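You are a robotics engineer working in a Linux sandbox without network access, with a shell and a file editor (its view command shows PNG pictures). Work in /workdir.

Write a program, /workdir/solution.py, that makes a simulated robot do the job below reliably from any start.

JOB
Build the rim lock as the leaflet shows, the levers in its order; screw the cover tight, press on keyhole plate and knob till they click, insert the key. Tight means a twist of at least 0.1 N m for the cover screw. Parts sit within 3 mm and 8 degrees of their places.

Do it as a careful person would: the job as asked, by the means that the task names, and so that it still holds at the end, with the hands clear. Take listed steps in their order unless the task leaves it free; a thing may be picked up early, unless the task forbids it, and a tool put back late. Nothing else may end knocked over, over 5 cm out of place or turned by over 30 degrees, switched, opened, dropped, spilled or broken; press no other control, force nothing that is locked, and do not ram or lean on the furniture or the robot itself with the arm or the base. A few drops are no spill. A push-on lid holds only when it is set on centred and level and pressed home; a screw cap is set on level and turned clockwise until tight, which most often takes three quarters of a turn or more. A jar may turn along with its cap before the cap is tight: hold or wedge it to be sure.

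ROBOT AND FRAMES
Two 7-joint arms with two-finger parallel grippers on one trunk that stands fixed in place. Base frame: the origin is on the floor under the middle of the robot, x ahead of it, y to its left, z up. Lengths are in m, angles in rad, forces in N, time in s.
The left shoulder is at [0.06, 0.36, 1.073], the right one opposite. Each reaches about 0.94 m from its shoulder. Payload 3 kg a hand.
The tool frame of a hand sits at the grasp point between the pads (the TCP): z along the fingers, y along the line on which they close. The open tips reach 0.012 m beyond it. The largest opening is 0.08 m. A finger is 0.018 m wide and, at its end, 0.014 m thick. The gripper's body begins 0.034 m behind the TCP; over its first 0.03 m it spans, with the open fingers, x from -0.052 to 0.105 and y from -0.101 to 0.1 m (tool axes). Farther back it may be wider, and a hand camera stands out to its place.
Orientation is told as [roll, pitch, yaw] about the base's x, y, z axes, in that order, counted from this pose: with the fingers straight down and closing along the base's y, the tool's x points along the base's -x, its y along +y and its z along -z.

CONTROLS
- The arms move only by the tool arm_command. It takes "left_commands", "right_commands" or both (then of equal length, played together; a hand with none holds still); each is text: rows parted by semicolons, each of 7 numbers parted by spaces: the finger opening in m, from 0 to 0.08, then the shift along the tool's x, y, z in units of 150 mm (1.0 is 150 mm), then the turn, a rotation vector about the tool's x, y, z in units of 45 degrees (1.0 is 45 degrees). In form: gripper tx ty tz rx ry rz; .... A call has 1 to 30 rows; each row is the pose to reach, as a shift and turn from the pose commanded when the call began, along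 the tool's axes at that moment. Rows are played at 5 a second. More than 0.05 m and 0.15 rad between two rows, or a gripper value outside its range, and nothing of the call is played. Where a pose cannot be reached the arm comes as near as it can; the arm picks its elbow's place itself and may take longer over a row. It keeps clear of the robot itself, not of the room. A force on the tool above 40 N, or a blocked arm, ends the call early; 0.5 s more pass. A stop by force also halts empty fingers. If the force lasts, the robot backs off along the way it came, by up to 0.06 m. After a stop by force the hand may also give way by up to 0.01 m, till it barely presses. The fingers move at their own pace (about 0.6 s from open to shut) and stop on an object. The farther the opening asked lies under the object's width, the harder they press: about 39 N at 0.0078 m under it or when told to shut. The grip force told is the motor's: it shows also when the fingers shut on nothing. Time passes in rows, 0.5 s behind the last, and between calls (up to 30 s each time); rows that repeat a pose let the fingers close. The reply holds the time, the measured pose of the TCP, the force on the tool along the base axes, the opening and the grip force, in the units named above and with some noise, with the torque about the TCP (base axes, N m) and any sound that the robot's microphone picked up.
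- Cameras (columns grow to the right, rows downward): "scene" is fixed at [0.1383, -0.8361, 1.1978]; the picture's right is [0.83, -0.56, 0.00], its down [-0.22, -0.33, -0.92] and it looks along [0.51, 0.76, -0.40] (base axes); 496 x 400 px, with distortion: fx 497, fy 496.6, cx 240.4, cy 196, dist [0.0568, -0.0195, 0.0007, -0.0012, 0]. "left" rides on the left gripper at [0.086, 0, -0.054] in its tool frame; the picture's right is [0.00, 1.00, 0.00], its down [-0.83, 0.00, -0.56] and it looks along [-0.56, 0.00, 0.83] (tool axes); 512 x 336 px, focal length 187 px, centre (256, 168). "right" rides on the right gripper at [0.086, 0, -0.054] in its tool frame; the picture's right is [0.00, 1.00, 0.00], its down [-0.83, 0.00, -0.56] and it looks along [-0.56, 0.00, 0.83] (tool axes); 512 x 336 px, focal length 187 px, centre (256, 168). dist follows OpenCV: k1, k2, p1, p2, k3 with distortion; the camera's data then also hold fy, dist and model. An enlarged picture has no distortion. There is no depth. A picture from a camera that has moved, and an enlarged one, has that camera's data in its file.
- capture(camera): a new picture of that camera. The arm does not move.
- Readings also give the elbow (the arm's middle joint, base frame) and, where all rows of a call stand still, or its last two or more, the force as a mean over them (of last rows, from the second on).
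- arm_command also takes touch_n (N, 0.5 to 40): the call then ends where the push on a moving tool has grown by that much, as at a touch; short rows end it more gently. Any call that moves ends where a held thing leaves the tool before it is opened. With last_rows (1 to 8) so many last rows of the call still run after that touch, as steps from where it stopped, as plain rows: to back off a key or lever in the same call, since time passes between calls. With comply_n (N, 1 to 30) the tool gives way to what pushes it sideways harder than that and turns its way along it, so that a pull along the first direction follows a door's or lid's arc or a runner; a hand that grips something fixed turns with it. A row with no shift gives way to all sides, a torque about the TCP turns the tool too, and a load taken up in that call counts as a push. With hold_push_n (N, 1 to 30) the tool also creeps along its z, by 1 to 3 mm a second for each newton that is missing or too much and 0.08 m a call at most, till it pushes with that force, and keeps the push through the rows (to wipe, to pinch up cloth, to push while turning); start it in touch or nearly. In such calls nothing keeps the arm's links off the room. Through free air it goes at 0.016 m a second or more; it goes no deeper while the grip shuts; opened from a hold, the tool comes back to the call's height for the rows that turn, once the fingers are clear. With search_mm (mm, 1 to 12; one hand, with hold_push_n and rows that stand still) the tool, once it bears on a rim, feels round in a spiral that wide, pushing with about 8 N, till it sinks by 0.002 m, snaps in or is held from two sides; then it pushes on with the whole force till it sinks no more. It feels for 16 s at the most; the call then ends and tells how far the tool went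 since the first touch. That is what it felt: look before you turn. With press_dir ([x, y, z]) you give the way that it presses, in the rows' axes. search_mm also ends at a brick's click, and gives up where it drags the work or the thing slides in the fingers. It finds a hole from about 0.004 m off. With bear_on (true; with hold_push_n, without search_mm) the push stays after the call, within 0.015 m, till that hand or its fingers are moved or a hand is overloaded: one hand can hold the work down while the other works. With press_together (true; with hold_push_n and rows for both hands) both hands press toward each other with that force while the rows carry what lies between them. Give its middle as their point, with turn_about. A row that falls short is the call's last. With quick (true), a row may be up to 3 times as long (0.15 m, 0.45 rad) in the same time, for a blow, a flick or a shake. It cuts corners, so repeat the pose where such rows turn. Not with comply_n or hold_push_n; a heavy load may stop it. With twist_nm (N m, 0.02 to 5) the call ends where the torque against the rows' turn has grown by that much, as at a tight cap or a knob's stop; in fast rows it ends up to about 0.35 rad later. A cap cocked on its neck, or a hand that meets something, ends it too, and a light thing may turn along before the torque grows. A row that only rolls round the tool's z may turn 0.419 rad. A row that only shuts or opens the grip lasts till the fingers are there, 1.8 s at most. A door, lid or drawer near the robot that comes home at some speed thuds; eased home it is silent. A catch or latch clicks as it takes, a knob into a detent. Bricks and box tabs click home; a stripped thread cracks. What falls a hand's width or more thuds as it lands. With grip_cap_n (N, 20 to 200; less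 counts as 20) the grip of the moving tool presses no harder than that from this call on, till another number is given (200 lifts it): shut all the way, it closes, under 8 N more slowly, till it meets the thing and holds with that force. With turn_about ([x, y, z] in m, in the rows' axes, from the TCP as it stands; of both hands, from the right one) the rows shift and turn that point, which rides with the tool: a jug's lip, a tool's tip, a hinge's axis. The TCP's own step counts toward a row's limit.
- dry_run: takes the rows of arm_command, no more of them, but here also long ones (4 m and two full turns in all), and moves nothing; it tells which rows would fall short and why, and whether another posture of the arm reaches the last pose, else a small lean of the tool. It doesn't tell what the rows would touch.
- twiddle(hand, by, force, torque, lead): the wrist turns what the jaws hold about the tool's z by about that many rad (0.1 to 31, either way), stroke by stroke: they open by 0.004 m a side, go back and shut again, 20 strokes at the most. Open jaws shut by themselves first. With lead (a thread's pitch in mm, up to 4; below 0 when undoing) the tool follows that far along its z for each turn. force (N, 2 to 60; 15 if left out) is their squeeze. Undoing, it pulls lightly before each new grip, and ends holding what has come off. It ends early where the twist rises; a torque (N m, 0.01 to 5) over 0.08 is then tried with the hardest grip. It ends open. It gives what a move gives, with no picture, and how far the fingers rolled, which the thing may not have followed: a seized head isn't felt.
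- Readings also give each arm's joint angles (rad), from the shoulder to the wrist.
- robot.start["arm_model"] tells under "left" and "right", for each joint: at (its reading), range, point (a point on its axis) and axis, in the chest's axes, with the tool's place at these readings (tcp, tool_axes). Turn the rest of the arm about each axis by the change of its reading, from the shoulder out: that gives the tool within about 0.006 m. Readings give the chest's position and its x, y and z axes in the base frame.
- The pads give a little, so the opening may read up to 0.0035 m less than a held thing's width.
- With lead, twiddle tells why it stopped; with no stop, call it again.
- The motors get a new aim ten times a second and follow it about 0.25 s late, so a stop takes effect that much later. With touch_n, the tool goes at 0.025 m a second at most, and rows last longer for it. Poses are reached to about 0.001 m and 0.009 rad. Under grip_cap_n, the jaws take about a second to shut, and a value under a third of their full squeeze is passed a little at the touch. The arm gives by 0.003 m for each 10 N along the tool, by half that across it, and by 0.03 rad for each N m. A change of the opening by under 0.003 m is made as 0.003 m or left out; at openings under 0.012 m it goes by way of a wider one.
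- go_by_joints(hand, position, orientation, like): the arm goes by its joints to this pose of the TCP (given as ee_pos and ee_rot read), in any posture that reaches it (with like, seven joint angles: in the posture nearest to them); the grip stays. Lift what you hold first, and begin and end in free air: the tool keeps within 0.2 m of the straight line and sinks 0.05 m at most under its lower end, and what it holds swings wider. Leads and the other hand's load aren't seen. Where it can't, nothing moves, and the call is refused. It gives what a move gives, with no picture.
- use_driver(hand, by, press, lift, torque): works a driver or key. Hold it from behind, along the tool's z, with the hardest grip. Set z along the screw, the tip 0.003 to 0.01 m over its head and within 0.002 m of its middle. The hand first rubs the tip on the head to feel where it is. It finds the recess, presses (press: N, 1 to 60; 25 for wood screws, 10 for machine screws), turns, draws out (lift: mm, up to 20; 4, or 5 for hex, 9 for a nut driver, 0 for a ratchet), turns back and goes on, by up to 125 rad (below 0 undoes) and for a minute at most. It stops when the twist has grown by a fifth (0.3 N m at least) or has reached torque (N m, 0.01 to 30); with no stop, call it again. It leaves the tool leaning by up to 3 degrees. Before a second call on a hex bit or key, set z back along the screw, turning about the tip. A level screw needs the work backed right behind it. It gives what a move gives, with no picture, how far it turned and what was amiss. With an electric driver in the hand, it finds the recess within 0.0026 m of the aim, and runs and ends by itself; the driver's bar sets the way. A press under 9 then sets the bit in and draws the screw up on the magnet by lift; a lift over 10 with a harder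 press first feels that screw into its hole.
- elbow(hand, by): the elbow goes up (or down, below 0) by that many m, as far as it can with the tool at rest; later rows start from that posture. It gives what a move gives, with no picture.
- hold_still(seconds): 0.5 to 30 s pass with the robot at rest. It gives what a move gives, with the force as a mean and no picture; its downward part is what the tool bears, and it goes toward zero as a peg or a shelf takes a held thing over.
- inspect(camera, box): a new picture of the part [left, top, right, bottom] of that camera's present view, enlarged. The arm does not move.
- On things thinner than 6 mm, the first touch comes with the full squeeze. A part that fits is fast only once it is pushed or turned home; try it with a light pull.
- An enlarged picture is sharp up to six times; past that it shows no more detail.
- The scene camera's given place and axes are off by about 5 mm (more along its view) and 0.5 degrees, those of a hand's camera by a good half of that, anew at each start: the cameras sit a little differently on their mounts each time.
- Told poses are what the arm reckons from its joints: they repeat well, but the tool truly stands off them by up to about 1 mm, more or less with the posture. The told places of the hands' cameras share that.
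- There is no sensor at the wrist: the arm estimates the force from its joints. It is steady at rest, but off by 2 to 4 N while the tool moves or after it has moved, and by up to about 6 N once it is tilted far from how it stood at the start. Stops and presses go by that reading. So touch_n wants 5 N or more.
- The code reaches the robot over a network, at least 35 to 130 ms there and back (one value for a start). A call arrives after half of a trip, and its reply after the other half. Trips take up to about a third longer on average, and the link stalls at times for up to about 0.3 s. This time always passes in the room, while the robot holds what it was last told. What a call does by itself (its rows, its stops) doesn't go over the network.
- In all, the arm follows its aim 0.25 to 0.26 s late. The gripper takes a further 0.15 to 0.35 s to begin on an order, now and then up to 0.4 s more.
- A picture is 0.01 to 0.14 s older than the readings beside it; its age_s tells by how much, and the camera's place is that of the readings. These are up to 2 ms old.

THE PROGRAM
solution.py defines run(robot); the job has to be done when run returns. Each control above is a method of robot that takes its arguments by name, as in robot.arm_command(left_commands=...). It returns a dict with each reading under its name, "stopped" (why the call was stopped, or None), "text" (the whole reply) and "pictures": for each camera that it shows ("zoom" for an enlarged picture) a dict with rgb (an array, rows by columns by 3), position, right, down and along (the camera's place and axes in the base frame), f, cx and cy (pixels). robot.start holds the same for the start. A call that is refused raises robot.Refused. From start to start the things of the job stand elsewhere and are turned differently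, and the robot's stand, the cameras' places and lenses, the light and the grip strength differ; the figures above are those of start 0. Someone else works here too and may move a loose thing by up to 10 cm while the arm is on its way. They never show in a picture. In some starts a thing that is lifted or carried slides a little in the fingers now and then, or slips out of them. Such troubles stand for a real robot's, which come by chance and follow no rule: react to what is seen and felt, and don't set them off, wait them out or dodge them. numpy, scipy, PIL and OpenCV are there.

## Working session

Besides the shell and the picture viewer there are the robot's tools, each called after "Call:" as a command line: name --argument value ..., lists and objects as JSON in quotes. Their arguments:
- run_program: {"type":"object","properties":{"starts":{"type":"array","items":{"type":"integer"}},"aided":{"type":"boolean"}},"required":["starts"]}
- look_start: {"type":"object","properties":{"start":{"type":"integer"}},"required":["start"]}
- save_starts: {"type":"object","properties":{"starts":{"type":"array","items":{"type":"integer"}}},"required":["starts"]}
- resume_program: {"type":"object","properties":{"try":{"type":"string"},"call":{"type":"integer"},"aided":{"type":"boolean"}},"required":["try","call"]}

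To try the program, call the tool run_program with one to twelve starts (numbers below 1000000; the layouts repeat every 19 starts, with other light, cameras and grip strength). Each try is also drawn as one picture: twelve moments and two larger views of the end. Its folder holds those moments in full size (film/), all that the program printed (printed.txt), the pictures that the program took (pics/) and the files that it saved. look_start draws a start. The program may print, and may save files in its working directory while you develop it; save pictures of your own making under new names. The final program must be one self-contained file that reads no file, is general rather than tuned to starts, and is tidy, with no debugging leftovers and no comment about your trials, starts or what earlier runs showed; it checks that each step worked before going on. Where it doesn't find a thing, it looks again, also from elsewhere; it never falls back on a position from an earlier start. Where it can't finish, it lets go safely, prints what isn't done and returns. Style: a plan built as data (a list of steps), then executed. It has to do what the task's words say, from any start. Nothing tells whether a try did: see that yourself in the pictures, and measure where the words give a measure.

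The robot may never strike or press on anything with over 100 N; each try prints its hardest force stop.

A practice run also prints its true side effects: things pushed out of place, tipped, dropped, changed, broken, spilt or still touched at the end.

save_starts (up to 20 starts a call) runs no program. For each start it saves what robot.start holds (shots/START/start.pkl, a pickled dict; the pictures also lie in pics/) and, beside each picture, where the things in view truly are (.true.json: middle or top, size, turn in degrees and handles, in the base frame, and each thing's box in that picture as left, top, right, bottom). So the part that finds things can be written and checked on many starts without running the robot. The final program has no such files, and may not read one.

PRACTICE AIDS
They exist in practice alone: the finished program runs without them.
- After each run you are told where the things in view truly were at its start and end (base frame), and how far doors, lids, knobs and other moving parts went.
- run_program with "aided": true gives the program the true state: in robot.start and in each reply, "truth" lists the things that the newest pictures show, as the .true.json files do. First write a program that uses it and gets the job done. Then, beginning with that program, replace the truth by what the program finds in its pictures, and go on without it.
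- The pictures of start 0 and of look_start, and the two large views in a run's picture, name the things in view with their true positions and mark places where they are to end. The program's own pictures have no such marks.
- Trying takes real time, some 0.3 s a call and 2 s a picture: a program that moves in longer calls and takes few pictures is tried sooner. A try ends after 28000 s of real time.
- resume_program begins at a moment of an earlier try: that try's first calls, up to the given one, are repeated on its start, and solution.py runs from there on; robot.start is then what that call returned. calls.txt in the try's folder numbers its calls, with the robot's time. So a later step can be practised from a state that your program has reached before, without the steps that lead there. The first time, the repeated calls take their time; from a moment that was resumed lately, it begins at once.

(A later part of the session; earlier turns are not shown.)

```bash
cd /workdir; ls; wc -l src/*.py
```

```text
build.py
dev.py
pics
runs
shots
solution.py
src
start0
w
   262 src/a_geometry.py
   344 src/b_models.py
   236 src/c_vision.py
   227 src/d_arm.py
   228 src/e_bench.py
   241 src/f_lookout.py
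   530 src/g_locksmith.py
    55 src/h_plan.py
  2123 total
```

```bash
cd /workdir; cat src/a_geometry.py src/b_models.py
```

```text
import re
from dataclasses import dataclass, field
from itertools import islice, permutations, product

import cv2
import numpy as np
from scipy.spatial import ConvexHull
from scipy.spatial.transform import Rotation

# ----------------------------------------------------------------------------
# Poses (4 x 4 matrices; lengths in mm, angles in degrees unless named otherwise)
# ----------------------------------------------------------------------------


def pose(position=(0, 0, 0), rotation=None):
    matrix = np.eye(4)
    matrix[:3, 3] = position
    if rotation is not None:
        matrix[:3, :3] = rotation
    return matrix


def shift(x=0.0, y=0.0, z=0.0):
    return pose((x, y, z))


def turn(axis, degrees):
    return pose(rotation=Rotation.from_euler(axis, degrees, degrees=True).as_matrix())


def flat(x, y, z, yaw=0.0):
    return shift(x, y, z) @ turn("z", yaw)


def lifted(matrix, height):
    return shift(z=height) @ matrix


def inverse(matrix):
    return np.linalg.inv(matrix)


def apply(matrix, points):
    return np.asarray(points, float) @ matrix[:3, :3].T + matrix[:3, 3]


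def from_vector(vector):
    """The pose of a shift (mm) and a rotation vector (rad)."""
    return pose(vector[:3], Rotation.from_rotvec(vector[3:]).as_matrix())


def to_vector(matrix):
    return np.r_[matrix[:3, 3], Rotation.from_matrix(matrix[:3, :3]).as_rotvec()]


def yaw_of(matrix):
    return np.degrees(np.arctan2(matrix[1, 0], matrix[0, 0]))


def tilt_of(matrix):
    return np.degrees(np.arccos(np.clip(matrix[2, 2], -1, 1)))


def is_toppled(matrix):
    return tilt_of(matrix) > 50


def apart(first, second):
    """The level distance between the origins of two poses."""
    return np.linalg.norm((first - second)[:2, 3])


def wrap(degrees, period=360.0):
    return (degrees + period / 2) % period - period / 2


def upright(tool):
    """The tool's pose with its lean taken out, so that it points straight down."""
    axis = np.cross(tool[:3, 2], (0, 0, -1))
    angle = np.arccos(np.clip(-tool[2, 2], -1, 1))
    return pose(tool[:3, 3], Rotation.from_rotvec(angle * unit(axis)).as_matrix() @ tool[:3, :3])


def unit(vectors):
    return vectors / np.maximum(np.linalg.norm(vectors, axis=-1, keepdims=True), 1e-9)


# ----------------------------------------------------------------------------
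# Shapes: unions of convex solids, with lines drawn on their faces
# ----------------------------------------------------------------------------


def at_height(outline, z):
    return np.c_[np.asarray(outline, float), np.full(len(outline), float(z))]


def rectangle(x0, x1, y0, y1):
    return np.array([(x0, y0), (x1, y0), (x1, y1), (x0, y1)], float)


def arc(x, y, radius, start=0.0, end=360.0, count=24):
    angles = np.radians(np.linspace(start, end, count, endpoint=abs(end - start) < 360))
    return np.c_[x + radius * np.cos(angles), y + radius * np.sin(angles)]


def prism(outline, z0, z1):
    return np.vstack([at_height(outline, z0), at_height(outline, z1)])


def box(x0, x1, y0, y1, z0, z1):
    return prism(rectangle(x0, x1, y0, y1), z0, z1)


def lathe(x, y, profile, count=24):
    """An upright round solid from (radius, height) pairs."""
    return np.vstack([at_height(arc(x, y, radius, count=count), z) for radius, z in profile])


def rounded(x0, x1, y0, y1, radius, count=6):
    return np.vstack([arc(x1 - radius, y1 - radius, radius, 0, 90, count),
                      arc(x0 + radius, y1 - radius, radius, 90, 180, count),
                      arc(x0 + radius, y0 + radius, radius, 180, 270, count),
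                      arc(x1 - radius, y0 + radius, radius, 270, 360, count)])


def soft_box(x0, x1, y0, y1, z0, z1, radius):
    """A box with all edges rounded."""
    rings = []
    for angle in np.radians([0, 30, 60, 90]):
        inset, rise = radius * (1 - np.cos(angle)), radius * np.sin(angle)
        outline = rounded(x0 + inset, x1 - inset, y0 + inset, y1 - inset, radius - inset, 4)
        rings.append(prism(outline, z0 + radius - rise, z1 - radius + rise))
    return np.vstack(rings)


def loop(points, facing=(0.0, 0.0, 1.0)):
    """A closed line on a face: its points, and the way the face looks at each."""
    points = np.vstack([points, points[0]])
    return points, np.tile(facing, (len(points), 1))


def opening(outline, z0, z1):
    """The two rims of a hole through a plate."""
    return [loop(at_height(outline, z1)), loop(at_height(outline, z0), (0.0, 0.0, -1.0))]


class Shape:
    """Convex solids that show edges, lines on their faces, and solids that only hide."""

    CREASE = np.cos(np.radians(50))

    def __init__(self, solids=(), lines=(), blanks=(), spacing=1.0):
        self.makings, self.volumes = (solids, lines, blanks), [*solids, *blanks]
        self.planes, self.bounds = [], []
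        edges, offset = [], 0
        for index, corners in enumerate(self.volumes):
            hull = ConvexHull(corners)
            self.planes.append(np.unique(hull.equations.round(5), axis=0))
            middle = (corners.min(0) + corners.max(0)) / 2
            self.bounds.append((middle, np.linalg.norm(corners - middle, axis=1).max()))
            if index < len(solids):
                edges += self._hull_edges(hull, offset)
                offset += len(corners)
        for points, facing in lines:
            edges += [(offset + i, offset + i + 1, facing[i], facing[i], True)
                      for i in range(len(points) - 1)]
            offset += len(points)
        corners = np.vstack([*solids, *(points for points, _ in lines), *blanks])
        self.middle = (corners.min(0) + corners.max(0)) / 2
        self.radius = np.linalg.norm(corners - self.middle, axis=1).max()
        self.corners = corners[ConvexHull(corners).vertices]
        self._sample(corners, edges, spacing)

    @classmethod
    def joined(cls, placed, spacing=1.0):
        """One shape from several (shape, pose) pairs."""
        solids, lines, blanks = [], [], []
        for shape, place in placed:
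            solids += [apply(place, solid) for solid in shape.makings[0]]
            lines += [(apply(place, points), facing @ place[:3, :3].T) for points, facing in shape.makings[1]]
            blanks += [apply(place, blank) for blank in shape.makings[2]]
        return cls(solids, lines, blanks, spacing)

    def _hull_edges(self, hull, offset):
        edges = []
        for face, (triangle, neighbours) in enumerate(zip(hull.simplices, hull.neighbors)):
            for k, other in enumerate(neighbours):
                left, right = hull.equations[face, :3], hull.equations[other, :3]
                if face < other and left @ right < 0.9995:
                    edges.append((offset + triangle[k - 1], offset + triangle[k - 2],
                                  left, right, left @ right < self.CREASE))
        return edges

    def _sample(self, corners, edges, spacing):
        rows = []
        for a, b, left, right, crease in edges:
            length = np.linalg.norm(corners[a] - corners[b])
            count = int(np.clip(round(length / spacing), 1, 12 + length / (4 * spacing)))
            rows += [(a, b, (i + 0.5) / count, crease, *left, *right) for i in range(count)]
        rows = np.array(rows, float).reshape(-1, 10)
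        first, second = (corners[rows[:, i].astype(int)] for i in (0, 1))
        points = first + rows[:, 2:3] * (second - first)
        real = ~self.contains(points, -0.08)
        for face, other in ((rows[:, 4:7], rows[:, 7:10]), (rows[:, 7:10], rows[:, 4:7])):
            beyond = points + 0.2 * unit(other - (other * face).sum(1, keepdims=True) * face)
            goes_on = self.contains(beyond - 0.03 * face) & ~self.contains(beyond + 0.03 * face)
            real &= ~(goes_on & ((other * face).sum(1) < self.CREASE))
        rows = rows[real]
        self.points, self.tangents = points[real], unit(second - first)[real]
        self.crease, self.left, self.right = rows[:, 3] > 0, rows[:, 4:7], rows[:, 7:10]

    def bottom(self, place):
        """The height of the lowest corner."""
        return apply(place, self.corners)[:, 2].min()

    def contains(self, points, margin=0.0):
        inside = np.zeros(len(points), bool)
        for planes, (middle, radius) in zip(self.planes, self.bounds):
            near = np.flatnonzero(((points - middle) ** 2).sum(1) < (radius + 2 * abs(margin)) ** 2)
            if len(near):
                inside[near] |= (points[near] @ planes[:, :3].T + planes[:, 3]).max(1) < margin
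        return inside

    def hides(self, points, eye, margin=-0.08):
        """Which of the points lie behind this shape, seen from the eye (all in its frame)."""
        hidden = np.zeros(len(points), bool)
        rays = eye - points
        lengths = np.maximum((rays ** 2).sum(1), 1e-9)

        def passes(middle, radius):
            nearest = np.clip(((middle - points) * rays).sum(1) / lengths, 0, 1)
            miss = points + nearest[:, None] * rays - middle
            return (miss ** 2).sum(1) < (radius + abs(margin)) ** 2

        if not passes(self.middle, self.radius).any():
            return hidden
        for planes, bound in zip(self.planes, self.bounds):
            near = np.flatnonzero(passes(*bound) & ~hidden)
            if not len(near):
                continue
            height = points[near] @ planes[:, :3].T + planes[:, 3] - margin
            rate = rays[near] @ planes[:, :3].T
            rate[np.abs(rate) < 1e-9] = 1e-9
            crossing = -height / rate
            enter = np.where(rate < 0, crossing, 0).max(1, initial=0)
            leave = np.where(rate > 0, crossing, 1).min(1, initial=1)
            hidden[near] = enter < leave
        return hidden

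    def seen_from(self, eye):
        """Indices of the edge points that show from the eye (in this shape's frame)."""
        sight = eye - self.points
        left, right = (sight * self.left).sum(1) > 0, (sight * self.right).sum(1) > 0
        shown = np.flatnonzero((left != right) | (self.crease & left))
        return shown[~self.hides(self.points[shown], eye)]

    def skin(self, spacing):
        """Points on the edges and just under the faces."""
        low, high = self.corners.min(0), self.corners.max(0)
        axes = [np.linspace(a, b, int((b - a) / spacing) + 2) for a, b in zip(low, high)]
        points = np.stack(np.meshgrid(*axes), -1).reshape(-1, 3)
        return np.vstack([self.points, points[self.contains(points, 0.01) & ~self.contains(points, -0.9 * spacing)]])
from a_geometry import *

# ----------------------------------------------------------------------------
# The hand
# ----------------------------------------------------------------------------

DOWN = pose(rotation=np.diag([-1.0, 1.0, -1.0]))
MOUNT = shift(86.1, 0, -53.6) @ turn("y", -34.21) @ turn("z", 90)
TIP_REACH, TIP_HALF, TIP_RADIUS = 12.2, 8.8, 4.45


def make_finger():
    """A finger in the tool's axes; y counts outward from its pad, which has crossed grooves."""
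    def slab(outline, y, side):
        return np.c_[side * outline[:, 0], np.full(len(outline), y), outline[:, 1]]

    def tip(x, z):
        corner = arc(TIP_HALF - TIP_RADIUS, TIP_REACH - TIP_RADIUS, TIP_RADIUS, 0, 90, 5)
        return np.vstack([[(x, z), (TIP_HALF, z)], corner, [(x, TIP_REACH)]])

    solids = []
    for side in (-1, 1):
        solids.append(np.vstack([slab(tip(2.16, 5.68), 0.06, side), slab(tip(0, 3.52), 1.6, side)]))
        solids.append(np.vstack([slab(rectangle(2.16, TIP_HALF, -5.33, 1.36), 0.06, side),
                                 slab(rectangle(0, TIP_HALF, -5.33, 3.52), 1.6, side)]))
    for z, depths in ((-5.33, (1.6, 9.65)), (-5.82, (9.65, 14.45))):
        solids.append(np.vstack([slab(tip(0, z), y, side) for y in depths for side in (-1, 1)]))
    solids.append(np.vstack([at_height(rectangle(-9.06, 9.06, 8.16, 15.62), -5.82),
                             at_height(rectangle(-10.46, 10.46, 18.52, 26.4), -24)]))
    return Shape(solids)


def make_palm():
    """The gripper's body with the box on its back, the camera on its stalk, and the wrist."""
    def across(outline, half):
        return np.array([(x, y, z) for x, z in outline for y in (-half, half)], float)

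    body = [box(-18, 18, -95, 95, -40, -34), box(-21, 21, -101, 101, -60, -40), box(-32, 32, -104, 104, -105, -90)]
    return Shape([np.vstack(body), box(-52, -20, -17, 17, -86, -44), lathe(0, 0, [(50, -150), (50, -100)]),
                  across([(92, -45), (73, -59), (92, -84), (111, -70)], 14),
                  across([(80, -62), (85, -75), (30, -105), (25, -92)], 8)], spacing=2.0)


FINGER = make_finger()
PALM = make_palm()
FINGER_SKIN = Shape([box(-TIP_HALF, TIP_HALF, 0, 14.45, -5.8, TIP_REACH), FINGER.volumes[-1]]).skin(1.6)
PALM_SKIN = PALM.skin(4.0)


def fingers_at(tool, width):
    return [(FINGER, tool @ turn("z", side) @ shift(y=width / 2)) for side in (0, 180)]


def finger_points(width):
    return np.vstack([apply(place, FINGER_SKIN) for _, place in fingers_at(np.eye(4), width)])


# ----------------------------------------------------------------------------
# The lock's parts and what they lie on; each has its origin in its underside
# ----------------------------------------------------------------------------

TABLE = 740.0
FLOOR, RIM, LID = 3.0, 24.0, 27.0
PIVOT, HUB, KEYWAY = (-22, -14), (-50, 38), (10, -38)
SCREW_POSTS = ((52, -41), (-62, -40))


def pin(x, y, radius, z0, z1, taper=1.8):
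    return lathe(x, y, [(radius, z0), (radius, z1 - taper), (radius - taper / 2.1, z1)], 16)


def keyhole(x, y):
    return np.vstack([arc(x, y, 3.55, -55, 235, 16), [(x - 2.05, y - 13), (x + 2.05, y - 13)]])


def make_case():
    walls = [(-78, -75, -56, 56), (-75, 75, -56, -53), (-75, 21.4, 53, 56), (30.6, 75, 53, 56),
             (75, 78, -56, -26.6), (75, 78, -1.4, 11.4), (75, 78, 32.6, 56)]
    solids = [box(-78, 78, -56, 56, 0, FLOOR), box(21.4, 30.6, 53, 56, FLOOR, 8),
              box(-45, -42, 16, 28, FLOOR, 10)]
    solids += [box(*wall, FLOOR, RIM) for wall in walls]
    solids += [pin(*at, 2.8, FLOOR, 30, 2.0) for at in (PIVOT, (62, 44))]
    solids += [pin(14, y, 2, FLOOR, 12) for y in (15.5, 28.5)]
    solids += [pin(*arc(*HUB, 11.4, angle, angle, 1)[0], 2, FLOOR, 9) for angle in (45, 135, 215, 325)]
    solids += [lathe(*at, [(6.5, FLOOR), (6.5, RIM)]) for at in SCREW_POSTS]
    solids += [box(x - 1.4, x + 1.4, y - 1.2, y + 1.2, FLOOR, 8)
               for x in (-39.5, -17.5) for y in (16.25, 27.75)]
    holes = [(arc(*at, 2.5), RIM) for at in SCREW_POSTS] + [(arc(*KEYWAY, 3.5), FLOOR)]
    return Shape(solids, [loop(at_height(*hole)) for hole in holes], spacing=1.5)


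def make_follower():
    return Shape([lathe(0, 0, [(9, 0), (9, 20)]), box(-4, 4, -20, -7, 0, 8), pin(0, -16, 2, 8, 17)],
                 opening(rectangle(-4.3, 4.3, -4.3, 4.3), 0, 20))


def make_latch():
    head = [(50, -10), (80, -10), (89, 7), (89, 10), (50, 10)]
    return Shape([box(-14, 50, -4, 4, 0, 8), prism(head, 0, 19), box(69.6, 74.4, 10, 14.8, 0, 19),
                  pin(-8, 0, 2, 8, 17)])


def make_snib():
    return Shape([box(-8, 8, -10, -2, 0, 19.8), box(-4.2, 4.2, -2, 2, 6, 19.8),
                  soft_box(-8.2, 8.2, 2, 10, 0, 20, 1.8)])


def make_spring():
    """The coil as a tube along x."""
    lying = shift(z=4) @ turn("y", 90)
    rims = [(apply(lying, rim), apply(turn("y", 90), facing)) for rim, facing in opening(arc(0, 0, 2.95), -13, 13)]
    return Shape([apply(lying, lathe(0, 0, [(3.9, -13), (3.9, 13)]))], rims, spacing=0.7)


def make_bolt():
    return Shape([box(-42, 48, -9, 9, 0, 3), box(48, 78, -12, 12, 0, 20), pin(14, 0, 2.15, 3, 20)],
                 opening(rectangle(-38, -18.9, -3.1, 3.1), 0, 3))


def make_link():
    return Shape([prism(np.vstack([arc(21, 0, 6, -90, 90, 9), arc(-21, 0, 6, 90, 270, 9)]), 0, 4)],
                 opening(arc(21, 0, 2.5, count=16), 0, 4) + opening(arc(-21, 0, 2.5, count=16), 0, 4))


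def make_lever():
    heel = np.vstack([arc(0, 0, 8, 108, 252, 9), [(14, -13), (25, -13), (25, 13), (14, 13)]])
    toe = [(39, -13), (52, -13), (62, -8.5), (62, 9), (57, 13), (39, 13)]
    holes = (arc(0, 0, 3.1, count=16), rectangle(33.3, 38.7, -3.1, 3.1), rectangle(47.1, 53, -3.1, 3.1))
    return Shape([prism(heel, 0, 3), box(25, 39, -10, 13, 0, 3), prism(toe, 0, 3)],
                 [rim for hole in holes for rim in opening(hole, 0, 3)]
                 + [loop(at_height([(6, -9.7), (6, 9.7)], 3)), loop(at_height([(25, -13), (25, 13)], 3))])


def make_cover():
    holes = [arc(*at, 3.3) for at in (PIVOT, (62, 44), *SCREW_POSTS)] + [arc(*HUB, 6.55), keyhole(*KEYWAY)]
    return Shape([prism(rounded(-78, 78, -56, 56, 1.5, 3), 0, 3), soft_box(-14, 34, -3.4, 10.1, 1, 13.4, 2)]
                 + [pin(KEYWAY[0] + x, KEYWAY[1], 1.5, 3, 6.5, 1.2) for x in (-9, 9)],
                 [rim for hole in holes for rim in opening(hole, 0, 3)], spacing=1.5)


def make_screw():
    return Shape([lathe(0, 0, [(1.5, 0), (2.95, 1.5), (2.95, 11)]), lathe(0, 0, [(5.5, 11), (5.5, 13.7), (4.5, 15)])],
                 [loop(at_height(arc(0, 0, 3.1), 15))], spacing=0.7)


def make_plate():
    holes = (keyhole(0, 0), arc(-9, 0, 1.95, count=12), arc(9, 0, 1.95, count=12))
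    return Shape([prism(rounded(-14, 14, -17, 11, 8), 0, 6)],
                 [rim for hole in holes for rim in opening(hole, 0, 6)])


def make_rose():
    return Shape([lathe(0, 0, [(17, 0), (17, 6.2), (14.5, 8.2), (10, 9)], 32)], opening(arc(0, 0, 6.15), 0, 9))


def make_key():
    def standing(outline, x):
        return np.c_[np.full(len(outline), x), outline]

    bow = np.vstack([standing(arc(0, 63, 13), x) for x in (-2.25, 2.25)])
    return Shape([lathe(0, 0, [(2.85, 0), (2.85, 52)], 16), bow, box(-1.5, 1.5, -11.7, -2, 5, 19.8)],
                 [loop(standing(arc(0, 64, 7), 2.25 * side), (side, 0.0, 0.0)) for side in (-1, 1)])


def make_knob():
    angles = np.radians([-70, -55, -40, -27, -13, 0, 13, 27, 40, 55, 70, 85])
    radii = 23 * np.cos(angles) ** np.where(angles > 0, 0.8, 0.93)
    heights = 29.65 + np.where(angles > 0, 14.3, 13.5) * np.sin(angles)
    return Shape([lathe(0, 0, [(9.45, 0), (9.45, 18)]), lathe(0, 0, [(9.4, 14), (12.5, 18)]),
                  lathe(0, 0, zip(radii, heights), 32)], spacing=1.5)


def make_rack():
    solids = [box(-55, 55, -218.5, 71, 0, 8), box(-50, 50, -140, -104, 8, 30), box(-50, 50, -194, -170, 8, 20)]
    cradle = [box(x - 28, x - 24, y + 42.4, y + 45.6, 8, 20) for x in (-10, 10) for y in (-6.1, 6.1)]
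    props = [box(-23, -17, -9, 9, 8, 15.5), box(17, 23, -9, 9, 8, 15.5), box(16, 52, -68, -40, 8, 15.5),
             box(-34, -26, -58, -50, 8, 20)]
    return Shape(solids, blanks=cradle + props, spacing=2.0)


def make_tray():
    rails = [box(x - 2, x + 2, -76, 76, 8, 15.5) for x in (-76, -28, 28, 76)]
    return Shape([box(-102, 102, -85, 85, 0, 8)], blanks=rails, spacing=2.0)


def make_screwdriver():
    def round_bar(profile):
        return apply(shift(-90, 0, 14.5) @ turn("y", 90), lathe(0, 0, profile, 16))

    return Shape([round_bar([(7, 1), (13, 5), (16.5, 14), (16.5, 58), (12, 85)]),
                  round_bar([(12, 85), (13, 98), (10, 105), (5, 107)]),
                  round_bar([(2.8, 107), (2.8, 194), (1, 198)])], spacing=2.0)


LEANING = turn("y", 30) @ turn("z", -90) @ turn("x", 90)
LEVER_ICONS = ((120, 257, 0), (187, 257, 0), (-147.7, 169.3, 0), (-80.7, 169.3, 0), (-13.7, 169.3, 0))


def make_leaflet():
    """The sheet as it leans; LEANING maps its face (x to the right, y upward) to its foot."""
    strips = [apply(LEANING, box(-210, 210, y, y + 9, -4, -0.2)) for y in range(-4, 297, 9)]
    frames = [rectangle(-210, 210, -4.5, 297), rectangle(-201, 201, 3.7, 265.7), rectangle(-201, 201, 90.5, 178.5),
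              rectangle(-134, 134, 90.5, 265.7), rectangle(-67, 67, 3.7, 265.7)]
    lines = [loop(apply(LEANING, at_height(frame, 0)), LEANING[:3, 2]) for frame in frames]
    return Shape(lines=lines, blanks=strips, spacing=3.0)


def up_to(degrees):
    return range(-degrees, degrees + 1, 3)


@dataclass
class Grip:
    """Where the pads go on a part that lies in the pose `rest`.

    They close along the direction `across` (degrees), reach down to the height `tips` and are
    centred on (x, y) at the height `level`; the hand takes one of the `leans`.
    On a thin part they `sink` so much deeper, unless they meet what it lies on.
    """
    x: float
    y: float
    across: float
    width: float
    tips: float
    level: float
    leans: tuple = up_to(21)
    round: bool = False
    sink: float = 0.0
    rest: np.ndarray = field(default_factory=pose)

    def tool(self, flip, lean):
        """The tool's pose in the part's frame; it leans about the closing direction, camera up."""
        angle, depth = np.radians(max(abs(lean), 1e-6)), self.level - self.tips
        chord = min(2 * TIP_HALF / np.cos(angle), 2 * depth / np.sin(2 * angle))
        side = 1 if lean >= 0 else -1
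        corner = side * (chord / 2 - depth * np.tan(angle))
        return (inverse(self.rest) @ flat(self.x, self.y, self.tips, self.across - 90 + flip) @ DOWN
                @ shift(x=-corner) @ turn("y", lean) @ shift(side * TIP_HALF, 0, -TIP_REACH))

    def toppled(self, rest):
        """The like grips on the part as it lies in another pose."""
        closing = (rest @ turn("z", self.across))[:3, 0]
        if self.round and tilt_of(rest) < 160:
            closing = unit(np.cross(rest[:3, 2], (0, 0, 1)))
        if abs(closing[2]) > 0.3:
            return []
        across, grips = np.degrees(np.arctan2(closing[1], closing[0])), []
        for rise in (0, 2, 4):
            x, y, level = apply(rest, (self.x, self.y, self.level + rise))
            grips += [Grip(x, y, across, self.width, tips, level, range(-42, 13, 3), self.round, rest=rest)
                      for tips in sorted({max(level - depth, 0.6) for depth in (9, 7, 5)})]
        return grips


@dataclass
class Kind:
    """A kind of thing, carried by its `grips` and slid by its `handles`.

    It looks alike every `period` degrees of yaw (0: at any yaw). It may topple onto its `sides`,
    given as (tilt, spin), where the `spares` serve as grips too. A `vague` shape lets false
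    poses score that much more than the true one.
    """
    shape: Shape
    period: float = 360.0
    grips: tuple = ()
    handles: tuple = ()
    sides: tuple = ()
    spares: tuple = ()
    shows_yaw: bool = True
    stands: bool = True
    vague: float = 0.0

    def height(self):
        return self.shape.corners[:, 2].max()

    def grounded(self, place):
        return lifted(place, -self.shape.bottom(place))

    def rests(self):
        """The poses in which it may lie on the plane z = 0, the upright one first."""
        return [pose(), *(self.grounded(turn("x", tilt) @ turn("z", spin)) for tilt, spin in self.sides)]

    def grips_at(self, place):
        if not is_toppled(place):
            return self.grips
        return [side for grip in (*self.grips, *self.spares) for side in grip.toppled(self.grounded(place))]

    def alike(self, place):
        """The poses that are the same as this one."""
        return [place @ turn("z", yaw) for yaw in np.arange(0, 360, 360 if is_toppled(place) else self.period or 15)]

    def nearest(self, place, other):
        """Of the poses that are the same as this one, the one that is turned most like the other."""
        angle = yaw_of(inverse(place) @ other)
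        return place @ turn("z", self.period * round(angle / self.period) if self.period else angle)


def round_pin(x, width, tips, level):
    return tuple(Grip(x, 0, across, width, tips, level, up_to(33), round=True) for across in range(0, 180, 15))


LEVER_COLOURS = ("red", "yellow", "green", "blue", "white")
LEVER = Kind(make_lever(), 360, (Grip(20, 0, 90, 26, 0.6, 3, up_to(6), sink=1.8),))
SCREW = Kind(make_screw(), 0, (Grip(0, 0, 0, 11, 11.4, 14, up_to(9), round=True, sink=1.5),),
             sides=((75, 0), (180, 0)), shows_yaw=False, stands=False)
KINDS = {
    "case": Kind(make_case(), handles=tuple(Grip(x, -54.5, 90, 3, 12, 20) for x in (12, -8, -28))),
    "follower": Kind(make_follower(), 360, (Grip(0, 0, 0, 18, 9, 16, round=True),),
                     sides=((90, 75), (90, -75), (180, 0))),
    "latch": Kind(make_latch(), 360, (Grip(69.5, 3.5, 0, 39, 9, 16),),
                  (Grip(69.5, 0, 0, 39, 4, 14, up_to(33)), *round_pin(-8, 4, 8.7, 16)), ((90, 0), (90, 172.6))),
    "snib": Kind(make_snib(), 360, (Grip(0, 0, 90, 20, 10, 16), Grip(0, -11, 0, 16, 10, 16)),
                 sides=((90, 0), (90, 90), (90, 180), (90, 270)), spares=(Grip(0, 0, 0, 16.4, 10, 16),)),
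    "spring": Kind(make_spring(), 180, (Grip(0, 0, 90, 8, 1.5, 5.3, (-18, 18)),), vague=0.1),
    "bolt": Kind(make_bolt(), 360, (Grip(63, 0, 0, 30, 6, 15),), round_pin(14, 4.3, 4.5, 15), ((90, 0), (90, 180))),
    "link": Kind(make_link(), 180, (Grip(0, 0, 90, 12, -1.5, 3, up_to(9)),
                                    Grip(0, 0, 90, 12, 0.6, 4, up_to(9), sink=1.5))),
    **{f"{colour} lever": LEVER for colour in LEVER_COLOURS},
    "cover": Kind(make_cover(), 360, (Grip(0, 3.35, 90, 13.5, 4, 10), Grip(10, 3.35, 0, 48, 4, 10))),
    "first screw": SCREW,
    "second screw": SCREW,
    "spindle": Kind(Shape([soft_box(-4, 4, -4, 4, 0, 50, 0.6)]), 90, (Grip(0, 0, 0, 8, 36, 43),),
                    sides=((90, 0),), stands=False),
    "keyhole plate": Kind(make_plate(), 360, (Grip(0, 0, 0, 28, 1.2, 5, up_to(12)),
                                              Grip(0, -3, 90, 28, 1.2, 5, up_to(12)))),
    "rose": Kind(make_rose(), 0, (Grip(0, 0, 0, 34, 0.8, 5, up_to(12), round=True),), shows_yaw=False),
    "key": Kind(make_key(), 360, (Grip(0, 0, 0, 4.5, 54, 63),), sides=((90, 90), (90, 270)),
                spares=(Grip(0, 0, 90, 26, 54, 62),), stands=False),
    "knob": Kind(make_knob(), 90, (Grip(0, 0, 0, 46, 21.3, 30, round=True),), sides=((64, 0), (180, 0)),
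                 shows_yaw=False),
    "rack": Kind(make_rack(), handles=(Grip(0, -182, 90, 24, 11, 17),)),
    "tray": Kind(make_tray(), 180),
    "mat": Kind(Shape([box(-104, 104, -81, 81, 0, 3)], spacing=2.0), 180),
    "screwdriver": Kind(make_screwdriver()),
    "leaflet": Kind(make_leaflet()),
}
CLOSED_CASE = Kind(Shape.joined([(KINDS["case"].shape, shift()), (KINDS["cover"].shape, shift(z=RIM))], 2.0))

RACK_PLACES = {
    "knob": flat(-30, -54, 8), "link": flat(0, 0, 16), "keyhole plate": flat(34, -50.8, 16),
    "snib": flat(30, 44.2, 8), "spring": flat(-26, 44, 15), "spindle": flat(-36.4, -122, 8),
    "key": flat(36, -117.8, 8) @ turn("x", 3),
    "first screw": flat(36, -182, 9), "second screw": flat(-36, -182, 9),
}
```

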